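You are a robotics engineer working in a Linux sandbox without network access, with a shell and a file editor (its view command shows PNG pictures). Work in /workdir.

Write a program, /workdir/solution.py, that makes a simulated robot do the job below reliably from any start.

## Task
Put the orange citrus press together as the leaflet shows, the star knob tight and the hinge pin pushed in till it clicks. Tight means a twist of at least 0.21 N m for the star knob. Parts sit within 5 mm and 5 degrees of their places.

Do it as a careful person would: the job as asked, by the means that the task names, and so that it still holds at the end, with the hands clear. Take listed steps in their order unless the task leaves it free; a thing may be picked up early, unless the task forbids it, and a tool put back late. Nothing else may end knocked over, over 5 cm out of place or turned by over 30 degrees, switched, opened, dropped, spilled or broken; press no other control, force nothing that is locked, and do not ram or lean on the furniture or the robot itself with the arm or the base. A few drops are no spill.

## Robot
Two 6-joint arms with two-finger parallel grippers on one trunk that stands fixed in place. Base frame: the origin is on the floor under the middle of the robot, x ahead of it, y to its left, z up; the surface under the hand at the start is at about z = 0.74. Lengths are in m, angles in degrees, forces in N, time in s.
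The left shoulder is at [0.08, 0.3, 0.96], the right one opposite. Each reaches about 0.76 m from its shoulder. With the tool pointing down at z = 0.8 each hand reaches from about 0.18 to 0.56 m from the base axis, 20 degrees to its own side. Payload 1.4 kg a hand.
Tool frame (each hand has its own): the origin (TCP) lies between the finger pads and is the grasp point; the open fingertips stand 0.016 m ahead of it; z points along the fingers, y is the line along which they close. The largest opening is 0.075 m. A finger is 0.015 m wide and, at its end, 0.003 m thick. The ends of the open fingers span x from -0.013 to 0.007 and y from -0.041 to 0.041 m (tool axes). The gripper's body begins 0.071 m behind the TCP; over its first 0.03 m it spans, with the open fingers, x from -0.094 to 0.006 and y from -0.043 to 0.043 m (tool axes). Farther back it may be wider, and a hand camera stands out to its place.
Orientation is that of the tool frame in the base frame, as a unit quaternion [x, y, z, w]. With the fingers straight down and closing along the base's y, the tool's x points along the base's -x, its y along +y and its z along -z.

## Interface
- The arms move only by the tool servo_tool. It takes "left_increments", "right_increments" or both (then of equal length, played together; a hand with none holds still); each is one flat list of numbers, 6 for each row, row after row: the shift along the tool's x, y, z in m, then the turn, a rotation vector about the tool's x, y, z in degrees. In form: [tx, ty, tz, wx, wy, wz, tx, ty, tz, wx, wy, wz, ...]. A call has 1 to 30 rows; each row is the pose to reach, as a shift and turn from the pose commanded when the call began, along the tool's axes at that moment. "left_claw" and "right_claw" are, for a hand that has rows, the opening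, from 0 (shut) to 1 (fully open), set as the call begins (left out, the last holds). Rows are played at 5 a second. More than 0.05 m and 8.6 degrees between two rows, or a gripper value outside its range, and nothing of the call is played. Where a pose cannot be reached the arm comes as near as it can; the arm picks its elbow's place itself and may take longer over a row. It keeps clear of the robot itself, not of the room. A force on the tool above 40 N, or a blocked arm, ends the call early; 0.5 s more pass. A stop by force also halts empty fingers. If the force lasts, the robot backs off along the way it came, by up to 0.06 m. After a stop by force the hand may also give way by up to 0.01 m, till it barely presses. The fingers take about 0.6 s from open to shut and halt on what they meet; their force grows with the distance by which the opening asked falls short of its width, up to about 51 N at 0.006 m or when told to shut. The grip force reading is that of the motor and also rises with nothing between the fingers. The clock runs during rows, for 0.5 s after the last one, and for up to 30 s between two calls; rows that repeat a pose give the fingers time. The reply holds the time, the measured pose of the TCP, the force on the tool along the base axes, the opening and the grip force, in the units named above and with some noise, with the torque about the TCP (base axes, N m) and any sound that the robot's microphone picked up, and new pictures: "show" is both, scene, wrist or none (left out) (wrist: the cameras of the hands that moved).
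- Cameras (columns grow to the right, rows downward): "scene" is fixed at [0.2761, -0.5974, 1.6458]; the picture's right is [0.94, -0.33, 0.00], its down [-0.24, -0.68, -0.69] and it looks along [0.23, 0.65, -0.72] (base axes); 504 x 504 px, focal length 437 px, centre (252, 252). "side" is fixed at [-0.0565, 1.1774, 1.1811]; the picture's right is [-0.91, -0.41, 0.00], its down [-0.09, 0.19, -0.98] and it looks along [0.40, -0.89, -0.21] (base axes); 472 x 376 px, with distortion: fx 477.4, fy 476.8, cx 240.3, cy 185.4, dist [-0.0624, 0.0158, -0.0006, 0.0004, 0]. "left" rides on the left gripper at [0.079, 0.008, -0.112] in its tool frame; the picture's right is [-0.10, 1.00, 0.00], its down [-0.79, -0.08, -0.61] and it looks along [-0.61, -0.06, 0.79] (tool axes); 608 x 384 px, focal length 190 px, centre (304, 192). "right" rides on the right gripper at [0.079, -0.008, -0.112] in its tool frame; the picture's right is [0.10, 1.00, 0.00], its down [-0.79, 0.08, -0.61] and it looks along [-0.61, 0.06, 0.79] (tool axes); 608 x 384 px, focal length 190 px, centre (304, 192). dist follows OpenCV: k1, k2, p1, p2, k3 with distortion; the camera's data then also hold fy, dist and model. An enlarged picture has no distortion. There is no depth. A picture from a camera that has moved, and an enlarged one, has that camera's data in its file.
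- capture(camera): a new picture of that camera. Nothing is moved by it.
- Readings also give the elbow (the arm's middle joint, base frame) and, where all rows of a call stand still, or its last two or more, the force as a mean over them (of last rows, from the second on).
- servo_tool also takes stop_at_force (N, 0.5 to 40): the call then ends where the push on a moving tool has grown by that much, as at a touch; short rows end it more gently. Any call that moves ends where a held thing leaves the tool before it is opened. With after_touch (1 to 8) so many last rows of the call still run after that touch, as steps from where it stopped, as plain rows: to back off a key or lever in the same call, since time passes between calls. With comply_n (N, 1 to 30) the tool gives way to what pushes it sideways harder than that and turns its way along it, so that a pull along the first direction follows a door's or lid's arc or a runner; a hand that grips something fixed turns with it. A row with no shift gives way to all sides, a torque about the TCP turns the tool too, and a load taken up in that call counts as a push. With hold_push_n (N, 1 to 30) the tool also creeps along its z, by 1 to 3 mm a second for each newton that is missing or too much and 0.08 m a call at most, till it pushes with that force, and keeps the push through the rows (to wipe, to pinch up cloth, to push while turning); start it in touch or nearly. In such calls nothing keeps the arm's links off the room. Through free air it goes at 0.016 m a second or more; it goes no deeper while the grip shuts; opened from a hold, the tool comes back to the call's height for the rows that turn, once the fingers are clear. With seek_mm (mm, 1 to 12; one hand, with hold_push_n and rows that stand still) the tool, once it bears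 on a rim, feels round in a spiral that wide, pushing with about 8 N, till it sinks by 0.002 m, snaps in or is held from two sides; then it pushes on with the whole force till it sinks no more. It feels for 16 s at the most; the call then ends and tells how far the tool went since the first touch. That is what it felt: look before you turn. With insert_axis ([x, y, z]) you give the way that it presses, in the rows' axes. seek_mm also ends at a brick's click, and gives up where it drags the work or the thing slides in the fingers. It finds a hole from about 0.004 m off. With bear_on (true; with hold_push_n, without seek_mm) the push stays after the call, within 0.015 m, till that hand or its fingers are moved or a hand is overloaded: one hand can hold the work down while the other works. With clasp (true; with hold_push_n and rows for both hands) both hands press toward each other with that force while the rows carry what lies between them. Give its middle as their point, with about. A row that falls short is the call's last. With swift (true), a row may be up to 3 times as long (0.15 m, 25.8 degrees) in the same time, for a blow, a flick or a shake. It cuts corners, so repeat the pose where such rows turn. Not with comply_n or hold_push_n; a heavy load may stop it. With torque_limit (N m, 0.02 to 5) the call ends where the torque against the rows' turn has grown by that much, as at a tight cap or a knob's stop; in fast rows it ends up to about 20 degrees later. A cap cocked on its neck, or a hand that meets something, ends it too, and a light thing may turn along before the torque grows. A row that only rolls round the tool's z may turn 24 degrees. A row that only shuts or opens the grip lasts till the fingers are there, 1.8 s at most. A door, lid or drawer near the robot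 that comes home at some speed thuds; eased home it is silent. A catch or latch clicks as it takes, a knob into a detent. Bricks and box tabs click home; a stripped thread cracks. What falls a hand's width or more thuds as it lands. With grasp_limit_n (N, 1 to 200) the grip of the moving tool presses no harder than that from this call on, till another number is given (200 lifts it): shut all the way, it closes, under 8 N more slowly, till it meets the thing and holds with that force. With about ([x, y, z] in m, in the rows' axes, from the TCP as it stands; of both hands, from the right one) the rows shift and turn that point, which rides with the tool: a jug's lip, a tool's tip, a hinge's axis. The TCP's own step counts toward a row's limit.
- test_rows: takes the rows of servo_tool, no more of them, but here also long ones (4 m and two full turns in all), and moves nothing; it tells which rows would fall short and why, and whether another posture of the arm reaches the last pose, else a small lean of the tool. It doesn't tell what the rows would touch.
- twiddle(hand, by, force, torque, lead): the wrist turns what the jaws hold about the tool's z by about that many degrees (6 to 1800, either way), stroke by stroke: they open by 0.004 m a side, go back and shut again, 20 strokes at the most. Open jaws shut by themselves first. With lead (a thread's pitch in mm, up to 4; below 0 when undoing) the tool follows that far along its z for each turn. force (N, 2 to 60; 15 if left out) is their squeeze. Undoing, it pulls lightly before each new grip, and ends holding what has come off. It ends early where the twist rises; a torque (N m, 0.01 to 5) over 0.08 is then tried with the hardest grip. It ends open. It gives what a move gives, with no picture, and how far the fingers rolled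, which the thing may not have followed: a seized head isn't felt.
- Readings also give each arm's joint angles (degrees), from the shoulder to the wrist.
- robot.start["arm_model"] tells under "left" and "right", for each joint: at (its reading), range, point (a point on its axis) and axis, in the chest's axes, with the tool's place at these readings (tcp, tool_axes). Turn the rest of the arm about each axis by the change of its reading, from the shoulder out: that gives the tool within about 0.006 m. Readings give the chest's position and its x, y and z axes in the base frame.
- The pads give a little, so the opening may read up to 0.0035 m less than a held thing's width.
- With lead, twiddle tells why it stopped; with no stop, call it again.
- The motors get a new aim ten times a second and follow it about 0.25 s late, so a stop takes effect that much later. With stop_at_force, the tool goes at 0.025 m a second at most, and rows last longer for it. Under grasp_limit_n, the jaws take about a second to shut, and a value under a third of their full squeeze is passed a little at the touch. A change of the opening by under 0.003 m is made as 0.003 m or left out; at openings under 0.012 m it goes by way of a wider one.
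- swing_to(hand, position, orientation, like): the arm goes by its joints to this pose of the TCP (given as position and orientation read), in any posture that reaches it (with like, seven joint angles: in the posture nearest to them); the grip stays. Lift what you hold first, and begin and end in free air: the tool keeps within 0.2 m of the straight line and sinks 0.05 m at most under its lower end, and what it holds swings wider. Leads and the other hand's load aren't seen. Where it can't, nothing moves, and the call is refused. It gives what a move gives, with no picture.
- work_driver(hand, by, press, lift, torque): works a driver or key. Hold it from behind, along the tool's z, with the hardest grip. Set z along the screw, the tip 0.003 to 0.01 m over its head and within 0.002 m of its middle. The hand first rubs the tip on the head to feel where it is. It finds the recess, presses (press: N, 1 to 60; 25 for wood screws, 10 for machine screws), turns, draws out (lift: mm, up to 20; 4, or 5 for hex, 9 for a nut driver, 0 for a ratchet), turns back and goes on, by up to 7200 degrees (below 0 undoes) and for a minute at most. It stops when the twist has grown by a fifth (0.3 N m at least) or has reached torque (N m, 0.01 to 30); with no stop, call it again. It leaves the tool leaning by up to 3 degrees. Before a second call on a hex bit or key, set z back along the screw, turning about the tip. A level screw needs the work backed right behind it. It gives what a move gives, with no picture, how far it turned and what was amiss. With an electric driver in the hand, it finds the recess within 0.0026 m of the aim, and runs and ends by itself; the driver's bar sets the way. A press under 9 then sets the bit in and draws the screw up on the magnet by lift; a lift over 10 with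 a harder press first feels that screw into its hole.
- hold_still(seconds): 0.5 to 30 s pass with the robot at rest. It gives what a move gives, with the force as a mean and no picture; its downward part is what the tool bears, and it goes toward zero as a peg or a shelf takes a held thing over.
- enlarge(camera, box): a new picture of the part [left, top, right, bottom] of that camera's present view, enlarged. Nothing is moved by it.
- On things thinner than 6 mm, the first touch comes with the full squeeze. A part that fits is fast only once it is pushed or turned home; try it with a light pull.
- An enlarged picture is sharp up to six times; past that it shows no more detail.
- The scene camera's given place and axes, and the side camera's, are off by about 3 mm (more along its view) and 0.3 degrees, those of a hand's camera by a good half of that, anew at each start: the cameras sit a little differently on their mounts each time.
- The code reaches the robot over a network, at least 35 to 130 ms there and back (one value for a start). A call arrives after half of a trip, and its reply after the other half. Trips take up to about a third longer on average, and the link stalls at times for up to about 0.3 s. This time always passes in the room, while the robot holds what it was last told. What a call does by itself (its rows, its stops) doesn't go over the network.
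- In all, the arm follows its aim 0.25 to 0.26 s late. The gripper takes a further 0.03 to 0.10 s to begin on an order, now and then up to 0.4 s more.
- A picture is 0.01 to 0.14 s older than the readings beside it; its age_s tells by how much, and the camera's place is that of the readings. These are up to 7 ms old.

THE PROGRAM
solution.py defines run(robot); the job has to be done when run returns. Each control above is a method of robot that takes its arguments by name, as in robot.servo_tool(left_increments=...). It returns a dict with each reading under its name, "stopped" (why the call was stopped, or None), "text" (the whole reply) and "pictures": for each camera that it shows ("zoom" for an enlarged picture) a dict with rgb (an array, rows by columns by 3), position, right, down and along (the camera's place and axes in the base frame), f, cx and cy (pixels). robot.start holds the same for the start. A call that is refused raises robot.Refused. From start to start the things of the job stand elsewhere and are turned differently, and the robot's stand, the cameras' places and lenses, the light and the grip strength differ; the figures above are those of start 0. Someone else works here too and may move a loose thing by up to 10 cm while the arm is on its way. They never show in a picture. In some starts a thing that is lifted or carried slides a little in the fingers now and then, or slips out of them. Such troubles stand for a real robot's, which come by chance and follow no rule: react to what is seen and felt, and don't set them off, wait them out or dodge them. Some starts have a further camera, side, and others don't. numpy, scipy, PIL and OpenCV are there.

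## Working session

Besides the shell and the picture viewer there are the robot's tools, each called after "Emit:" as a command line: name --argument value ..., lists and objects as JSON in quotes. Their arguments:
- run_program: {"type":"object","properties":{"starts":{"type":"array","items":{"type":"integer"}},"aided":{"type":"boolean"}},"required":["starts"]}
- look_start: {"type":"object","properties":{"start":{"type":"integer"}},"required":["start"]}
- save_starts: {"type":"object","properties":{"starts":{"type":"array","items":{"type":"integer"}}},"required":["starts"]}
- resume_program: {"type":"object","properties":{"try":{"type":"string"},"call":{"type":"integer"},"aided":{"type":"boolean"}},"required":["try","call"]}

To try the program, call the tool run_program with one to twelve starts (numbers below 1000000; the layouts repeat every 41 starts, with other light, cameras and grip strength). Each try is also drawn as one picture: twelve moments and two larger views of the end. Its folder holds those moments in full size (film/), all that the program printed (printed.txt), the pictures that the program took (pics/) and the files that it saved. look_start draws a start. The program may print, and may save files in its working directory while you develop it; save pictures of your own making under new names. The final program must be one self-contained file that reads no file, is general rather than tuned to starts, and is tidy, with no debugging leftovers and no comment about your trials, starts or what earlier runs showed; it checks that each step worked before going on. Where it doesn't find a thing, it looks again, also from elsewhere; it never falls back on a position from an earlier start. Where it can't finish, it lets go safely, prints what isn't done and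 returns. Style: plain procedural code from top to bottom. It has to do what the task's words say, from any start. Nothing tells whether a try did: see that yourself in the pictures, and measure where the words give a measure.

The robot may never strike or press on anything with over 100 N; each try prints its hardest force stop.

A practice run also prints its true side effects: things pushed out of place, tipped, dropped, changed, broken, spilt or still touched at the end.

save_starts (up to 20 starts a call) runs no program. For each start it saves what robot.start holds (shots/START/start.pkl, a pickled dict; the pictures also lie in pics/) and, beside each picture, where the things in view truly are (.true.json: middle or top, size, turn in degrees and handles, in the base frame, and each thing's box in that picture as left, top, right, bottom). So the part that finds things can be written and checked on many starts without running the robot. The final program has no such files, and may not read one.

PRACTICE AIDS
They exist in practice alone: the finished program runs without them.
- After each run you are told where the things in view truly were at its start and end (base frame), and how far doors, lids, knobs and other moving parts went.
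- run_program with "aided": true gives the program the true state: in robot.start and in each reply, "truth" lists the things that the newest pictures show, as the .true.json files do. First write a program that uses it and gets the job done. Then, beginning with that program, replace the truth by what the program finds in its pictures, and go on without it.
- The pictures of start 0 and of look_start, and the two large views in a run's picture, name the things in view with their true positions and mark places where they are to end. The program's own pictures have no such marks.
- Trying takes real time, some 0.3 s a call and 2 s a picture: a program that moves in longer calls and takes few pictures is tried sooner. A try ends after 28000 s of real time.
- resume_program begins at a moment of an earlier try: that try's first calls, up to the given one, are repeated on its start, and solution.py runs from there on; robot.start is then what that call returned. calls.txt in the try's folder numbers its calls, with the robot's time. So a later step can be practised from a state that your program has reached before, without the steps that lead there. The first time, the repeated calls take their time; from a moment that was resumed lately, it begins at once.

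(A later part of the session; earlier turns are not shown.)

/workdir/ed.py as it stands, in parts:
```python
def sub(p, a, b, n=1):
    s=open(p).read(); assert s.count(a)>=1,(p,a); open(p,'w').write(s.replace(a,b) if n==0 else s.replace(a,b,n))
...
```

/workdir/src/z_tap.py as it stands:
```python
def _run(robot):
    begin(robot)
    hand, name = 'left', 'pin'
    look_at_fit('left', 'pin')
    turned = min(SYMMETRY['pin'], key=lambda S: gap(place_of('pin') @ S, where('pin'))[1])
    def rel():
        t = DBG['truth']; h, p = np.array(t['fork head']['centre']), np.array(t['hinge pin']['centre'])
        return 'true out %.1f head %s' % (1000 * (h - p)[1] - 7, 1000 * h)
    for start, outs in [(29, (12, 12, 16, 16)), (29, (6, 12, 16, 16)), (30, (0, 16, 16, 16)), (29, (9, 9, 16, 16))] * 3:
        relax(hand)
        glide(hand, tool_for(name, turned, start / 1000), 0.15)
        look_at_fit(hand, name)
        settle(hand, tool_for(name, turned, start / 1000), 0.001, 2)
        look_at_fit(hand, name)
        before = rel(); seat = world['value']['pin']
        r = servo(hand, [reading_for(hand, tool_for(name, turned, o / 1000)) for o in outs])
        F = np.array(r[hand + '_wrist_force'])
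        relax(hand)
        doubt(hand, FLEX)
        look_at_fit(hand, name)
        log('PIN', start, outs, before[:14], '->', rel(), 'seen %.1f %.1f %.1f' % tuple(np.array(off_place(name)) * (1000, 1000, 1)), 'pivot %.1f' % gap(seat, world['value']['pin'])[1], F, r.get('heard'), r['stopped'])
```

```bash
cd /workdir && sed -n 360,720p src/j_steps.py
```

```text
    out = off_place(name)[0] * (name in LOOSE or off_place(name)[0] > 0.005)
    believe(name, inv(where('stand')) @ moved(place_of(name) @ turned, out * way_out(name)), spread(0.001, 1.5), 'stand')
    glide(hand, where(hand) @ stand_off(name))
    for slack in (spread(0.004, 6), spread(0.01, 20)):
        if look_in_press(hand, name, slack) and is_seated(name):
            return
    if not look_in_press(hand, name, spread(0.004, 6)):
        lose(name)


def put_in(hand, name):
    """Puts a held part into the press: the pin as far as it goes easily, the knob till it is tight."""
    if name == 'knob':
        start_thread(hand)
        return screw_down(hand)
    turned = inv(place_of(name)) @ handiest(hand, name, place_of(name), ENTRY[name] * way_out(name))
    bring(hand, name, turned)
    slide_in(hand, name, turned)
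    leave(hand, name)


# ---------------------------------------------------------------- the star knob

KNOB_GRASP = shift(0, 0, 0.027) @ turn('y', 180) @ shift(0.003)


def round_stud(grasp, first, last, out=0.0, lead=0.0):
    """Tool poses that turn clockwise about the stud from one angle to another, sinking by lead a turn."""
    angles = np.linspace(first, last, int(abs(last - first) / 5) + 2)
    return np.array([place_of('knob') @ shift(0, 0, out - lead * (a - first) / 360) @ turn('z', -a) @ grasp for a in angles])


def longest_stroke(hand, grasp, out):
    """The angles between which the wrist can turn about the stud."""
    angles, tools = np.linspace(0, 360, 74), round_stud(grasp, 0, 360, out)
    order = np.argsort(arm_joints(hand, tools)[0][:, 5])
    runs = np.split(order, np.flatnonzero(room(hand, tools)[order] < 5))
    run = max(runs, key=len)[1:]
    if len(run) < 15:
        raise Trouble('the wrist has no room to turn the star knob')
    return angles[run[0]], angles[run[0]] + (angles[run[-1]] - angles[run[0]]) % 360


def holds_fast(hand):
    """Tries with a light pull whether the thread has caught what the hand holds."""
    relax(hand)
    before = where(hand)
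    glide(hand, moved(before, 0.009 * UP), 0.06, stop_at_force=9)
    rose = (where(hand) - before)[2, 3]
    log('   rose %.1f' % (1000 * rose))
    return rose < 0.004


def start_thread(hand):
    """Sets the held knob on its stud and turns it on with a light push."""
    first, last = longest_stroke(hand, inv(world['value']['knob']), LOOSE['knob'])
    turned, pressed = turn('z', -first), LOOSE['knob'] - 0.003
    bring(hand, 'knob', turned)
    for radius in (0.0015, 0.0025, 0.003, 0.002):
        wiggle_in(hand, 'knob', turned, MOUTH['knob'] + 0.002, pressed, radius, 1)
        look_at_fit(hand, 'knob')
        follow(hand, round_stud(inv(world['value']['knob']), first, last, pressed), onward=True, stop_at_force=20)
        look_at_fit(hand, 'knob')
        if holds_fast(hand):
            return
        follow(hand, round_stud(inv(world['value']['knob']), last, first, ENTRY['knob']), 2, swift=True)
        line_up(hand, 'knob', turned, MOUTH['knob'] + 0.003)
    raise Trouble('the star knob does not catch on its thread')


def stud_angle(hand, first):
    """How far the hand is turned about the stud, counted like the angles of a stroke that begins at first."""
    return first + wrap(-yaw_of(inv(place_of('knob')) @ where(hand) @ inv(KNOB_GRASP)) - first - 120) + 120


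def tighten(hand, first, last):
    """Turns on in small steps with the hardest grip while the twist rises. Tells whether the knob is tight."""
    grip(hand, 0)
    twists = []
    for angle in np.arange(stud_angle(hand, first) + 3, last, 3)[:20]:
        reply = servo(hand, [reading_for(hand, round_stud(KNOB_GRASP, angle, angle)[0])] * 2, onward=True)
        twists.append(reply[hand + '_ft_torque'][2])
        log('    tq %.2f' % twists[-1])
        if len(twists) > 1 and min(twists[-2:]) > TIGHT:
            return opening(hand) > 0.025
        if len(twists) > 3 and max(twists[-3:]) < 0.13:
            break
    return False


def look_at_knob(hand):
    """Measures the knob, which has been turned on its stud. Gives how far up it is."""
    guess = PLACE['knob'] @ shift(0, 0, np.clip(off_place('knob')[0] - 0.0006, 0, LOOSE['knob']))
    believe('knob', guess, spread((0.0003, 0.0003, 0.002), (0.5, 0.5, 20)), 'stand')
    if not look_in_press(hand, 'knob', spread(0.003, (10, 10, 0))) or off_place('knob')[2] > 8:
        lose('knob')
    return off_place('knob')[0]


def screw_down(hand):
    """Turns the knob, which has caught on its thread, stroke by stroke until it is tight.

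    Far from its seat the strokes are quick, and the grip is so light that it would slip before it did harm."""
    first, last = longest_stroke(hand, KNOB_GRASP, 0)
    believe('knob', inv(where('stand')) @ where('knob'), spread(0.001, 1), 'stand')
    for _ in range(int(3600 / (last - first))):
        relax(hand)
        grip(hand, 0.06)
        follow(hand, round_stud(KNOB_GRASP, stud_angle(hand, first), first), 3, swift=True)
        far = look_at_knob(hand) > 0.0015
        settle(hand, round_stud(KNOB_GRASP, first, first)[0], 0.0012, 2)
        if grip(hand, 0, 12 if far else 200) < 0.025:
            continue
        stroke = round_stud(KNOB_GRASP, first, last, lead=0.00125)
        if not follow(hand, stroke, 2 if far else 1, onward=True, swift=far, torque_limit=0.2):
            if tighten(hand, first, last):
                relax(hand)
                grip(hand, 0.06)
                if look_at_knob(hand) < 0.002:
                    world['fast'].add('knob')
                    return glide(hand, where(hand) @ stand_off('knob'))
    raise Trouble('the star knob does not screw down')


def return_to_knob():
    """Brings the open hand back round a knob that is on its stud."""
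    first, _ = longest_stroke('left', KNOB_GRASP, 0)
    park('right')
    tool = round_stud(KNOB_GRASP, first, first)[0]
    travel('left', tool @ stand_off('knob'), 0.06)
    look_at_knob('left')
    glide('left', round_stud(KNOB_GRASP, first, first)[0], stop_at_force=12)


# ---------------------------------------------------------------- the hinge pin

def across_fork(grasp, middle, above, tilt=0.0):
    """The hand with its fingers to either side of the fork, so far out from the fork's far side to their middle.

    Their ends are so far above the pin's axis; a tilt lifts the far one."""
    near_end = shift(0.03, 0.0146 - middle - 0.0375, 0.0213)
    level = shift(0, 0.0146 - middle) @ grasp['T'] @ shift(0, 0, -above)
    return where('head') @ near_end @ turn('x', tilt) @ inv(near_end) @ level


def pin_span():
    """From the end of the pin's head to the far side of the fork."""
    return HOME_SPAN + off_place('pin')[0]


def look_at_pin(hand):
    if not look_in_press(hand, 'pin', spread((0.005, 0.001, 0.002), 4)):
        lose('pin')


def reach_round_pin(hand, grasp, above):
    """Brings the open fingers down round the pin and the fork.

    While the pin stands far out they barely span it, so the near one goes first and nudges it, and the far one follows."""
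    wide = pin_span() > 0.068
    for height in (0.017, 0.014, 0.003 if wide else above):
        look_at_pin(hand)
        settle(hand, across_fork(grasp, pin_span() - 0.033 if wide else pin_span() / 2, height, 8 * wide), 0.0007, 3)
    if wide:
        nudging = min(pin_span(), HOME_SPAN + LOOSE['pin']) - 0.0415
        follow(hand, [across_fork(grasp, nudging, 0.003, tilt) for tilt in (8, 4, 0)], 0.15)


def squeeze(hand, grasp, above, widths):
    """Shuts the fingers in steps, keeping the far one where it is, and opens them. Gives how far apart they stayed."""
    for width in widths:
        span = max(min(width, pin_span()), HOME_SPAN, opening(hand) - 0.01)
        servo(hand, [reading_for(hand, across_fork(grasp, span / 2, above))] * 3, width, onward=True)
        if width and opening(hand) > width + 0.004:
            grip(hand, 0)
            break
    span = opening(hand)
    grip(hand, 0.075)
    believe('pin', inv(where('stand')) @ moved(where('pin'), (np.clip(span + 0.001, HOME_SPAN, pin_span()) - pin_span()) * way_out('pin')),
            spread(0.0015, 2), 'stand')
    return span


def click_pin():
    """Squeezes the pin home between the fingers, so that the push does not tip the stand.

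    At the last the far finger has to stay just clear of the hole, where the pin's tip comes out."""
    above, tree = 0.0055, obstacles('pin')
    ways = []
    for hand in HANDS:
        for grasp in [g for turned in (0, 180) for g in pinch((30, 0, 21.3), 55, (0, 10, 20, 30), (16,), ('z', turned))]:
            tools = np.array([across_fork(grasp, *at) for at in ((0.032, above), (0.04, 0.003, 8), (0.04, 0.04))])
            if gaps(hand, tools, 0.075, tree).min() > 0:
                ways.append((min(room(hand, tools).min(), 8) - 4 * grasp['cost'], hand, grasp))
    if not ways or max(way[0] for way in ways) < -3:
        raise Trouble('no hand can reach the hinge pin')
    _, hand, grasp = max(ways, key=lambda way: way[0])
    park(other(hand))
    travel(hand, across_fork(grasp, pin_span() / 2, 0.03), 0.075)
    world['heard'] = 0
    for _ in range(5):
        reach_round_pin(hand, grasp, above)
        if pin_span() > 0.068:
            span = squeeze(hand, grasp, 0.003, (0.068, 0.061))
        else:
            span = squeeze(hand, grasp, above, (0.064, 0.055, 0))
            above += 0.0015 * (0.054 < span < 0.06) - 0.0015 * (span < 0.045)
        log('   squeeze', above, span, world['heard'])
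        if world['heard']:
            world['fast'].add('pin')
            break
        glide(hand, where(hand) @ shift(0, 0, -0.012), 0.2)
    glide(hand, across_fork(grasp, pin_span() / 2, 0.05))
    look_in_press(hand, 'pin', spread((0.005, 0.001, 0.001), 2))
    if 'pin' not in world['fast']:
        raise Trouble('the hinge pin does not click')


# ---------------------------------------------------------------- carrying

def withdraw(hand):
    """Lifts what the hand holds clear: out of its fit if it is in it, else a little way up. Lets go if it sticks."""
    name, start = held_by(hand), where(hand)
    relax(hand)
    out, aside, _ = off_place(name) if known(MATE[name]) and known('stand') else (1, 1, 0)
    if aside < 0.015 and -0.01 < out < ENTRY[name]:
        glide(hand, moved(where(hand), (ENTRY[name] + 0.006 - out) * way_out(name)), 0.2)
    else:
        rise(hand, LIFT)
    if gap(world['aim'][hand], world['reading'][hand])[0] > 0.01 and world['reply'][hand + '_wrist_force'][2] < -12:
        glide(hand, start, 0.2)
        let_go(hand)
        glide(hand, where(hand) @ stand_off(name))
        lose(name)


def carry(name, keep_clear=None):
    """Takes a part and fits it, or brings it to a spot from which it can be fitted, or clears the way for that."""
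    way = choose_carry(name, keep_clear)
    hand, name = way['hand'], way['name']
    take(hand, name, way['grasp'])
    if name == 'ring' and in_fit(name):
        lower(hand, name, np.eye(4))
        return leave(hand, name)
    withdraw(hand)
    check_held(hand, photograph(hand, corners(name), 0.02), name)
    if way['spot'] is not None:
        put_down(hand, name, way['spot'], way['release'] if name == 'knob' else None)
    elif can_fit(hand, name):
        put_in(hand, name)
    else:
        put_aside(hand, name)


def can_fit(hand, name):
    return np.isfinite(holding_costs(hand, name, place_of(name)[None], ENTRY[name] * way_out(name))[0])


# ---------------------------------------------------------------- the job

def is_done(name):
    return name in world['fast'] or (name not in LOOSE and is_seated(name))


def recover():
    """After trouble: gets the hands clear, and finds out what they still hold and what lies under them."""
    for hand in HANDS:
        name = held_by(hand)
        if name and (opening(hand) < 0.0005 or name == 'stand'):
            forget(name)
        elif name and in_fit(name):
            leave(hand, name)
        if held_by(hand):
            withdraw(hand)
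            if not find_in_hand(hand, name):
                give_up_holding(hand)
        elif not is_parked(hand):
            grip(hand, max(opening(hand), 0.02) + 0.02 * (name == 'stand'))
            rise(hand, 0.05)
            look_below(hand)


def next_step():
    """Does the next thing that is to be done. Tells whether there was one."""
    name = next((name for name in PARTS[1:] if not is_done(name)), None)
    holder = next((hand for hand in HANDS if held_by(hand)), None)
    if name is None:
        return False
    if set(missing()) & {'board', 'stand', name}:
        survey(name)
    elif holder and held_by(holder) == name and world['troubles'] % 2 and can_fit(holder, name):
        put_in(holder, name)
    elif holder:
        put_aside(holder, held_by(holder))
    elif name == 'ring' and not stand_is_handy() and world['drags'] < 5:
        move_stand()
    elif name == 'pin' and is_seated(name):
        click_pin()
    elif name == 'knob' and is_seated(name):
        return_to_knob()
        screw_down('left')
    else:
        carry(name)
    return True


def let_go_safely(hand):
    """Puts down what the hand still holds, and takes it out of the way."""
    for step in (lambda: put_aside(hand, held_by(hand)), lambda: give_up_holding(hand), lambda: let_go(hand)):
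        try:
            if held_by(hand):
                step()
        except (Trouble, world['robot'].Refused):
            pass
    try:
        park(hand)
    except (Trouble, world['robot'].Refused):
        rise(hand, 0.08)


def run(robot):
    begin(robot)
    for hand in HANDS:
        rise(hand, 1.01 - where(hand)[2, 3])
    troubles = []
    for _ in range(60):
        try:
            if world['troubled']:
                world['troubled'] = False
                recover()
            if len(troubles) > 15 or troubles[-4:].count(troubles[-1:] and troubles[-1]) == 4 or not next_step():
                break
        except (Trouble, robot.Refused) as trouble:
            log('TROUBLE', trouble)
            troubles.append(str(trouble))
            world.update(troubled=True, troubles=len(troubles))
    for hand in HANDS:
        let_go_safely(hand)
    undone = [TITLE[name] for name in PARTS[1:] if not is_done(name)]
    if undone:
        print('Not done: ' + ', '.join(undone) + '. Last trouble: ' + (troubles or ['too many steps'])[-1])
```

```bash
cd /workdir && python3 - <<'E'
from ed import sub
sub('src/z_tap.py', "[(29, (12, 12, 16, 16)), (29, (6, 12, 16, 16)), (30, (0, 16, 16, 16)), (29, (9, 9, 16, 16))] * 3", "[(30, (-4, 14, 14, 14)), (30, (0, 0, 14, 14)), (30, (-8, 14, 14, 14)), (27, (-4, 14, 14, 14))] * 3")
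E
./mk.sh y_debug.py y_state.py z_tap.py; grep -n "def push_pin" -A95 /tmp/src_backup_022/j_steps.py; grep -n "LOOSE\|HOME_SPAN\|MOUTH =\|ENTRY =" src/[a-i]_*.py
```

```text
2448 ../solution.py
453:def push_pin(hand, turned):
454-    """Pushes the held pin on through the lever's eye, until its tip is at the far ear.
455-
456-    The arm gives way by a finger's width under this push, and the wrist is sent round by as much as it will bend."""
457-    world['heard'] = 0
458-    for radius, pace, beyond in ((0, 0.12, 0.018), (0.002, 0.4, 0.02), (0.003, 0.12, 0.028), (0.002, 0.7, 0.024)):
459-        if through_mouth(hand, 'pin', turned, radius):
460-            eye = place_of('lever')
461-            follow(hand, [eye @ turn('x', 200 * max(0.021 - out, 0)) @ inv(eye) @ tool_for('pin', turned, out)
462-                          for out in np.linspace(0.027, 0.021 - beyond, 12)], pace, stop_at_force=25)
463-            follow(hand, [where(hand)], 0.1, onward=True)
464-            doubt(hand, FLEX)
465-            look_at_fit(hand, 'pin')
466-            if off_place('pin')[0] < LOOSE['pin'] + 0.003:
467-                return
468-        back_to_mouth(hand, 'pin', turned)
469-    raise Trouble('the hinge pin does not go in')
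470-
471-
472-def squeeze_pose(grasp, span, above):
473-    """Where the fingers, so far apart, meet the pin's head and the fork, with their ends so far above the pin's axis."""
474-    return where('head') @ shift(0, 0.0146 - span / 2) @ grasp['T'] @ shift(0, 0, -above)
475-
476-
477-def pin_span():
478-    """From the end of the pin's head to the far side of the fork."""
479-    return min(HOME_SPAN + off_place('pin')[0], 0.074)
480-
481-
482-def squeeze(hand, grasp, above):
483-    """Shuts the fingers in steps, keeping the far one where it is. Gives how far apart they stay."""
484-    for width in (0.064, 0.055, 0):
485-        span = max(min(width, pin_span()), HOME_SPAN, opening(hand) - 0.01)
486-        servo(hand, [reading_for(hand, squeeze_pose(grasp, span, above))] * 3, width, onward=True)
487-        if width and opening(hand) > width + 0.004:
488-            grip(hand, 0)
489-            break
490-    return opening(hand)
491-
492-
493-def click_pin():
494-    """Squeezes the pin home between the fingers, so that the push does not tip the stand.
495-
496-    The far finger has to stay just clear of the hole, where the pin's tip comes out."""
497-    above, tree = 0.0055, obstacles()
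498-    ways = []
499-    for hand in HANDS:
500-        for grasp in [g for turned in (0, 180) for g in pinch((30, 0, 21.3), 55, (0, 10, 20, 30), (16,), ('z', turned))]:
501-            tools = squeeze_pose(grasp, pin_span(), above) @ np.array([np.eye(4), stand_off('pin')])
502-            if gaps(hand, tools, 0.075, tree).min() > 0:
503-                ways.append((min(room(hand, tools).min(), 8) - 4 * grasp['cost'], hand, grasp))
504-    if not ways or max(way[0] for way in ways) < -3:
505-        raise Trouble('no hand can reach the hinge pin')
506-    _, hand, grasp = max(ways, key=lambda way: way[0])
507-    park(other(hand))
508-    travel(hand, squeeze_pose(grasp, pin_span(), 0.03), 0.075)
509-    for _ in range(3):
510-        for height in (above + 0.012, above + 0.009, above):
511-            if not look_in_press(hand, 'pin', spread((0.005, 0.001, 0.001), 2)):
512-                lose('pin')
513-            settle(hand, squeeze_pose(grasp, pin_span(), height), 0.0006, 3)
514-        width = squeeze(hand, grasp, above)
515-        log('   squeeze', above, width, world['heard'])
516-        grip(hand, 0.075)
517-        if world['heard']:
518-            world['fast'].add('pin')
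519-            believe('pin', inv(where('stand')) @ moved(where('pin'), -off_place('pin')[0] * way_out('pin')), spread(0.001, 1.5), 'stand')
520-            break
521-        above += 0.0015 * (0.054 < width < 0.06) - 0.0015 * (width < 0.045)
522-    glide(hand, squeeze_pose(grasp, pin_span(), 0.05))
523-    look_in_press(hand, 'pin', spread((0.005, 0.001, 0.001), 2))
524-    if 'pin' not in world['fast']:
525-        raise Trouble('the hinge pin does not click')
526-
527-
528-def withdraw(hand):
529-    """Lifts what the hand holds clear: out of its fit if it is in it, else a little way up."""
530-    name = held_by(hand)
531-    relax(hand)
532-    if known(MATE[name]) and known('stand'):
533-        out, aside, _ = off_place(name)
534-        if aside < 0.015 and -0.01 < out < ENTRY[name]:
535-            return glide(hand, moved(where(hand), (ENTRY[name] + 0.006 - out) * way_out(name)), 0.2)
536-    rise(hand, LIFT)
537-
538-
539-def carry(name, keep_clear=None):
540-    """Takes a part and fits it, or brings it to a spot from which it can be fitted, or clears the way for that."""
541-    way = choose_carry(name, keep_clear)
542-    hand, name = way['hand'], way['name']
543-    take(hand, name, way['grasp'])
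544-    withdraw(hand)
545-    check_held(hand, name)
546-    if way['spot'] is not None:
547-        put_down(hand, name, way['spot'], way['release'] if name == 'knob' else None)
548-    elif can_fit(hand, name):
src/d_parts.py:89:ENTRY = dict(ring=0.113, funnel=0.04, cone=0.022, head=0.053, knob=0.017, lever=0.043, pin=0.042)
src/d_parts.py:90:MOUTH = dict(ring=0.088, funnel=0.012, cone=0.014, head=0.028, knob=0.012, lever=0.021, pin=0.037)
src/d_parts.py:92:LOOSE = dict(knob=0.008, pin=0.022)
src/d_parts.py:94:HOME_SPAN = 0.0507
```

Emit:
resume_program --try "022_start10" --call 453 --aided true

```text
start 10: the program ran to its end; ended at 737 s after 95 calls; force stops 0; side effects: press pin is still touched; picture: runs/024_start10/film.png
truly, at the start (base frame, m): citrus press stand middle [0.472, 0.248, 0.85], turned -175.0 degrees; ring arm middle [0.43, -0.015, 0.767], turned -85.0 degrees; juice funnel middle [0.598, -0.204, 0.774], turned -66.0 degrees; reamer cone middle [0.409, -0.183, 0.769], turned -71.0 degrees; fork head middle [0.329, 0.038, 0.767], turned -85.0 degrees; press lever middle [0.545, -0.02, 0.786], turned -85.0 degrees; star knob middle [0.31, -0.174, 0.76], turned -104.0 degrees; hinge pin middle [0.332, -0.05, 0.759], turned -85.0 degrees; dried pineapple packet middle [0.35, 0.355, 0.753], turned -82.0 degrees; parts board middle [0.451, -0.084, 0.744], turned -85.0 degrees; candied ginger tin middle [0.46, 0.358, 0.753], turned -105.0 degrees; filler cap middle [0.33, 0.44, 0.749], turned -90.0 degrees; vent cap middle [0.47, -0.325, 0.75], turned -90.0 degrees; chard marker middle [0.415, 0.475, 0.775], turned -90.0 degrees; berry bar middle [0.565, 0.35, 0.75], turned -96.0 degrees; kale marker middle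 [0.465, 0.475, 0.775], turned -90.0 degrees
truly, at the end (base frame, m): citrus press stand middle [0.35, 0.202, 0.85], turned 0.0 degrees; ring arm middle [0.35, 0.202, 0.87], turned 0.0 degrees; juice funnel middle [0.377, 0.202, 0.857], turned -6.0 degrees; reamer cone middle [0.377, 0.2, 0.887], turned -107.0 degrees; fork head middle [0.304, 0.203, 0.93], turned 0.0 degrees; press lever middle [0.411, 0.199, 0.906], turned -3.0 degrees; star knob middle [0.292, 0.203, 0.959], turned -76.0 degrees; hinge pin middle [0.323, 0.17, 0.932], turned -1.0 degrees; dried pineapple packet middle [0.35, 0.355, 0.753], turned -82.0 degrees; candied ginger tin middle [0.46, 0.358, 0.753], turned -105.0 degrees; parts board middle [0.451, -0.084, 0.744], turned -85.0 degrees; filler cap middle [0.33, 0.44, 0.749], turned -90.0 degrees; berry bar middle [0.565, 0.35, 0.75], turned -96.0 degrees; chard marker middle [0.415, 0.475, 0.775], turned -90.0 degrees; kale marker middle [0.465, 0.475, 0.775], turned -90.0 degrees; level float middle [0.325, 0.515, 0.781], turned -90.0 degrees
```

```bash
cd /workdir && grep PIN runs/024_start10/log.txt; cat src/d_parts.py | sed -n 1,153p
```

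```text
PIN 30 (-4, 14, 14, 14) true out 30.0  -> true out 17.0 head [304. 203. 930.] seen 16.1 1.4 0.4 pivot 1.1 [ 1.4  3.1 -1.7] None None
PIN 30 (0, 0, 14, 14) true out 30.0  -> true out 17.0 head [304. 203. 930.] seen 16.5 0.4 0.9 pivot 0.4 [ 2.8  4.8 -1.9] None None
PIN 30 (-8, 14, 14, 14) true out 32.0  -> true out 17.0 head [304. 203. 930.] seen 16.7 1.7 1.0 pivot 1.1 [ 1.8  3.  -1.8] None None
PIN 27 (-4, 14, 14, 14) true out 28.0  -> true out 18.0 head [304. 203. 930.] seen 17.5 0.9 0.4 pivot 0.5 [ 2.2  4.1 -3.1] None None
PIN 30 (-4, 14, 14, 14) true out 31.0  -> true out 18.0 head [304. 203. 930.] seen 17.4 1.9 0.2 pivot 0.7 [ 1.   3.8 -1.8] None None
PIN 30 (0, 0, 14, 14) true out 31.0  -> true out 17.0 head [304. 203. 930.] seen 16.6 1.3 1.6 pivot 0.9 [ 1.7  3.9 -1.7] None None
PIN 30 (-8, 14, 14, 14) true out 32.0  -> true out 17.0 head [304. 203. 930.] seen 16.1 0.4 1.4 pivot 0.3 [ 2.1  3.8 -1.6] None None
PIN 27 (-4, 14, 14, 14) true out 29.0  -> true out 17.0 head [304. 203. 930.] seen 16.0 0.8 1.2 pivot 0.6 [ 1.9  3.8 -1.9] None None
PIN 30 (-4, 14, 14, 14) true out 30.0  -> true out 17.0 head [304. 203. 930.] seen 15.8 1.5 4.6 pivot 4.5 [ 0.7  3.8 -2. ] None None
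PIN 30 (0, 0, 14, 14) true out 31.0  -> true out 20.0 head [304. 203. 930.] seen 18.9 1.3 0.5 pivot 1.3 [ 2.   5.5 -2.1] None None
PIN 30 (-8, 14, 14, 14) true out 33.0  -> true out 16.0 head [304. 203. 930.] seen 13.8 1.5 2.6 pivot 1.8 [ 1.4  1.5 -1.7] None None
PIN 27 (-4, 14, 14, 14) true out 28.0  -> true out 26.0 head [304. 203. 930.] seen 25.4 2.3 0.5 pivot 1.7 [-1.   2.3  0.1] None None


# ---------------------------------------------------------------- the parts (outlines in mm)

ALONG_X, ALONG_Y = turn('y', 90), turn('x', -90)


def fork_ear(y0, y1):
    a = np.radians(np.linspace(-90, 90, 11))
    outer = np.vstack([[15, 11], np.stack([30 + 10.4 * np.cos(a), 21.3 + 10.4 * np.sin(a)], 1), [15, 31.6], [15, 21.3]])
    a = np.concatenate([[-2.4], a, [2.4, np.pi]])
    inner = np.stack([30 + 4.2 * np.cos(a), 21.3 + 4.2 * np.sin(a)], 1)
    return loft([np.stack([o[:, 0], np.full(len(o), y), o[:, 1]], 1)
                 for o, y in ((outer, y0), (outer, y1), (inner, y1), (inner, y0))], ORANGE, hollow=True)


def stand_foot(inset, z):
    return oblong(-33 + inset, 148.7 - inset, 57.9 - inset, z, 39.6 - inset, 6)


def stud_hole(z):
    return circle(4.6, z, 16) @ rot('z', -11.25)


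FOOT = [loft([stand_foot(2.5, 3), stand_foot(0, 5.5), stand_foot(0, 12.6), stand_foot(1.3, 15.6), stand_foot(4.3, 17)],
             ORANGE, sharp=60),
        lathe([(36.2, 17), (36.2, 17.5)], BLACK, x=85),
        loft([square(23.7, 17, 5, 3), square(17, 30, 4, 3), square(16.8, 46, 3, 3)], ORANGE)]
MESH = {
    'stand base': mesh(*FOOT),
    'stand': mesh(
        *FOOT,
        loft([square(9.8, 46), square(9.8, 196.6), square(8.2, 200)], STEEL, sharp=20),
        loft([square(16, 105.7, 1.5), square(16, 112, 1.5)], STEEL),
        lathe([(3.7, 200), (3.7, 218), (2.2, 220)], STEEL, n=12, sharp=60)),
    'ring': mesh(
        loft([square(16.5, 0, 4, 3), square(16.5, 36, 4, 3), square(10.2, 36, 0.01, 3), square(10.2, 0, 0.01, 3)],
             ORANGE, hollow=True),
        lathe([(49.2, 0), (49.2, 11.6), (41.1, 11.6), (41.1, 0)], ORANGE, hollow=True, n=48, x=85),
        slab([(15.5, 0.6), (37.3, 0.6), (37.3, 10.1), (15.5, 30.2)], -6.8, 6.8, ORANGE)),
    'funnel': mesh(
        lathe([(15.6, 0), (15.6, 8), (39.5, 20.5), (39.5, 32.5), (47, 32.5), (47, 50), (45, 50), (45, 35), (37.7, 35),
               (37.7, 23), (14.1, 9), (14.1, 0)], STEEL, hollow=True, n=40)),
    'cone': mesh(
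        lathe([(43, 1.7), (43, 2)], STEEL, n=48),
        lathe([(24.6, 2), (24.2, 13.5), (20.6, 21.5), (15.3, 29.5), (6.9, 36.5), (1, 41)], STEEL, n=24, sharp=100),
        *[loft([oblong(28.3, 39, 1.2, 1.9), oblong(28.3, 39, 1.2, 2.02)], BLACK, place=turn('z', 15 * k))
          for k in range(24)]),
    'head': mesh(
        loft([square(16.1, 0.4, 2.6, 3), square(16.1, 28.3, 2.6, 3)], ORANGE),
        loft([square(16.3, 28.3, 0.4, 3), square(16.3, 35.6, 0.4, 3), stud_hole(35.6), stud_hole(28.3)], ORANGE, hollow=True),
        fork_ear(6.6, 14.5), fork_ear(-14.5, -6.6),
        loft([oblong(15, 39, 14.5, 0.4), oblong(15, 39, 14.5, 9.5)], ORANGE)),
    'knob': mesh(
        loft([lobed(r, 3.1, 6, z, 36) for r, z in ((15.45, 10.2), (15.85, 10.6), (15.85, 20.4), (13.3, 23))], BLACK),
        lathe([(9.8, 0), (9.8, 10.2)], BLACK, n=20)),
    'lever': mesh(
        lathe([(10.4, -6), (10.4, 6), (4.1, 6), (4.1, -6)], ORANGE, hollow=True, place=ALONG_Y, n=20),
        loft([oblong(5.5, 132.5, 5.6, -6.9), oblong(5.5, 132.5, 5.6, 7.1)], ORANGE),
        lathe([(9.3, 131.4), (10.4, 132.5), (11.1, 187.2), (7.6, 190.8)], BLACK, place=ALONG_X, n=16, sharp=60),
        lathe([(37.5, -62), (35.6, -52), (32.5, -42), (27.4, -32), (17.7, -22), (5.2, -15.8), (5.2, -6.9)], STEEL,
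              n=24, x=55)),
    'pin': mesh(
        loft([circle(10.1, -21.5, 6), circle(11.1, -20.5, 6), circle(11.1, -1, 6), circle(10.1, 0, 6)], BLACK,
             place=ALONG_X @ turn('z', 30)),
        lathe([(3.6, 0), (3.6, 30), (1.3, 36.8)], STEEL, place=ALONG_X, n=12, sharp=60)),
    'board': mesh(loft([oblong(-150, 150, 180, 0), oblong(-150, 150, 180, 9)], GREY)),
}
PARTS = ('stand', 'ring', 'funnel', 'cone', 'head', 'knob', 'lever', 'pin')
TITLE = dict(stand='stand', ring='ring arm', funnel='funnel', cone='reamer cone', head='fork head', knob='star knob',
             lever='lever', pin='hinge pin', board='board')
SURFACE = {name: cloud(MESH[name], 0.003) for name in PARTS}
MESH = {name: dict(m, shell=cloud(m, spacing), skin=cloud(m, spacing, corners=False))
        for name, m in MESH.items() for spacing in [0.012 if np.ptp(m['V']) > 0.07 else 0.007]}
TABLE, BOARD_TOP = 0.74, 0.749

# The turns that leave a part looking the same.
SYMMETRY = {name: np.eye(4)[None] for name in MESH}
SYMMETRY.update({name: np.array([turn(axis, 360 * k / n) for k in range(n)])
                 for name, axis, n in (('funnel', 'z', 24), ('cone', 'z', 24), ('knob', 'z', 6), ('pin', 'x', 6))})

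# Where each part belongs in the stand's frame, and the part that it goes onto.
PLACE = dict(stand=np.eye(4), ring=shift(0, 0, 0.112), funnel=shift(0.085, 0, 0.091), cone=shift(0.085, 0, 0.126),
             head=shift(0, 0, 0.172), knob=shift(0, 0, 0.208), lever=shift(0.03, 0, 0.1933),
             pin=shift(0.03, -0.0146, 0.1933) @ turn('z', 90))
MATE = dict(ring='stand', funnel='ring', cone='funnel', head='stand', knob='stand', lever='head', pin='head')

# How far from its place a part's straight way in begins, and how far from it the close fit begins.
ENTRY = dict(ring=0.113, funnel=0.04, cone=0.022, head=0.053, knob=0.017, lever=0.043, pin=0.042)
MOUTH = dict(ring=0.088, funnel=0.012, cone=0.014, head=0.028, knob=0.012, lever=0.021, pin=0.037)
# How far from their places the knob and the pin stop when they are merely put in, and the knob's twist in N m.
LOOSE = dict(knob=0.008, pin=0.022)
TIGHT = 0.45
HOME_SPAN = 0.0507

# How a part can lie, turned from upright about its x and then its y: the usual ways, some of them partly on the
# board's edge, and the ways in which it may land after a fall.
RESTS = dict({name: [(0, 0)] for name in MESH}, funnel=[(0, 0), (0, 41), (0, 22)],
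             knob=[(0, 0), (90, 0), (180, 0), (65, 0)], lever=[(0, 0), (0, 34), (0, 11), (14, 32), (-14, 32)])
FALLEN = dict(ring=[(180, 11.6)], funnel=[(180, 0)], cone=[(0, 132)], head=[(90, 0), (-90, 0), (0, -90), (180, 0)],
              lever=[(112, 0), (-112, 0)], pin=[(0, 14), (0, -90)])
# The ways in which a part can be put down for another grasp.
STEADY = dict(ring=[(0, 0), (180, 11.6)], funnel=[(0, 0), (0, 41)], cone=[(0, 0)], head=[(0, 0), (90, 0), (-90, 0)],
              knob=[(0, 0), (90, 0)], lever=[(0, 0), (0, 34)], pin=[(0, 0)])


def rest_pose(name, rest):
    """A part lying in that way, with its middle over the origin and its lowest point at z = 0."""
    T = turn('y', rest[1]) @ turn('x', rest[0])
    V = apply(T, MESH[name]['V'])
    middle = (V.min(0) + V.max(0)) / 2
    return shift(-middle[0], -middle[1], 0 if rest == (0, 0) and name in ('stand', 'cone') else -V[:, 2].min()) @ T


# ---------------------------------------------------------------- the gripper (mm, tool frame)

# Along a finger: z, the x of its sloping back, and its thickness. Its front is at x = 7.
FINGER = np.array([(16, -13, 3), (-8, -35, 9), (-28, -55, 19), (-42, -75, 25), (-62, -94, 25)], float)
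PALM = -47


def finger(side, width, grow=0.0):
    half = 500 * width
    rings = [np.array([(x, side * y, z + (grow if z > 0 else 0)) for x, y in (
        (7 + grow, half - grow), (back - grow, half - grow), (back - grow, half + thick + grow),
        (7 + grow, half + thick + grow))]) for z, back, thick in FINGER]
    return loft(rings, HIDING)


def gripper_body():
    return [loft([oblong(-95, 7, 44, PALM), oblong(-95, 7, 44, -82)], HIDING),
            lathe([(33, -82), (33, -190)], HIDING, n=8, x=-44)]


def gripper_mesh(width):
    return mesh(finger(1, width, 0.7), finger(-1, width, 0.7), *gripper_body())


def gripper_points():
    """Points on the shut gripper, the side to which each moves as it opens, and the margin that each wants."""
    fine, coarse = cloud(mesh(finger(1, 0)), 0.004), cloud(mesh(finger(1, 0)), 0.014)
    one = np.vstack([fine[fine[:, 2] > 0.002], coarse[coarse[:, 2] < 0]])
    body = cloud(mesh(gripper_body()[0], loft([oblong(68, 99, 20, -102), oblong(68, 99, 20, -136)], HIDING),
                      loft([oblong(-10, 68, 6, -114), oblong(-10, 68, 6, -126)], HIDING)), 0.022)
    points = np.vstack([one, one * [1, -1, 1], body])
    side = np.repeat([1, -1, 0], [len(one), len(one), len(body)])
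    return points, side, np.interp(points[:, 2], [-0.11, -0.08, -0.02, 0.002], [0.012, 0.003, 0.0015, 0])


SLAB_FRONT, SLAB_MIDDLE, SLAB_HALF = 0.165, 0.82, 0.037  # The slab that bears the arms.
SLAB = mesh(loft([oblong(0, 1000 * SLAB_FRONT, 420, 1000 * (SLAB_MIDDLE + side * SLAB_HALF)) for side in (-1, 1)], HIDING))
GRIPPER = gripper_points()
GRIPPER_TIPS = np.array([(7, 0, 16), (-13, 0, 16), (-75, 0, -42), (-44, 44, -47), (-44, -44, -47), (99, 0, -102)]) / 1000
```

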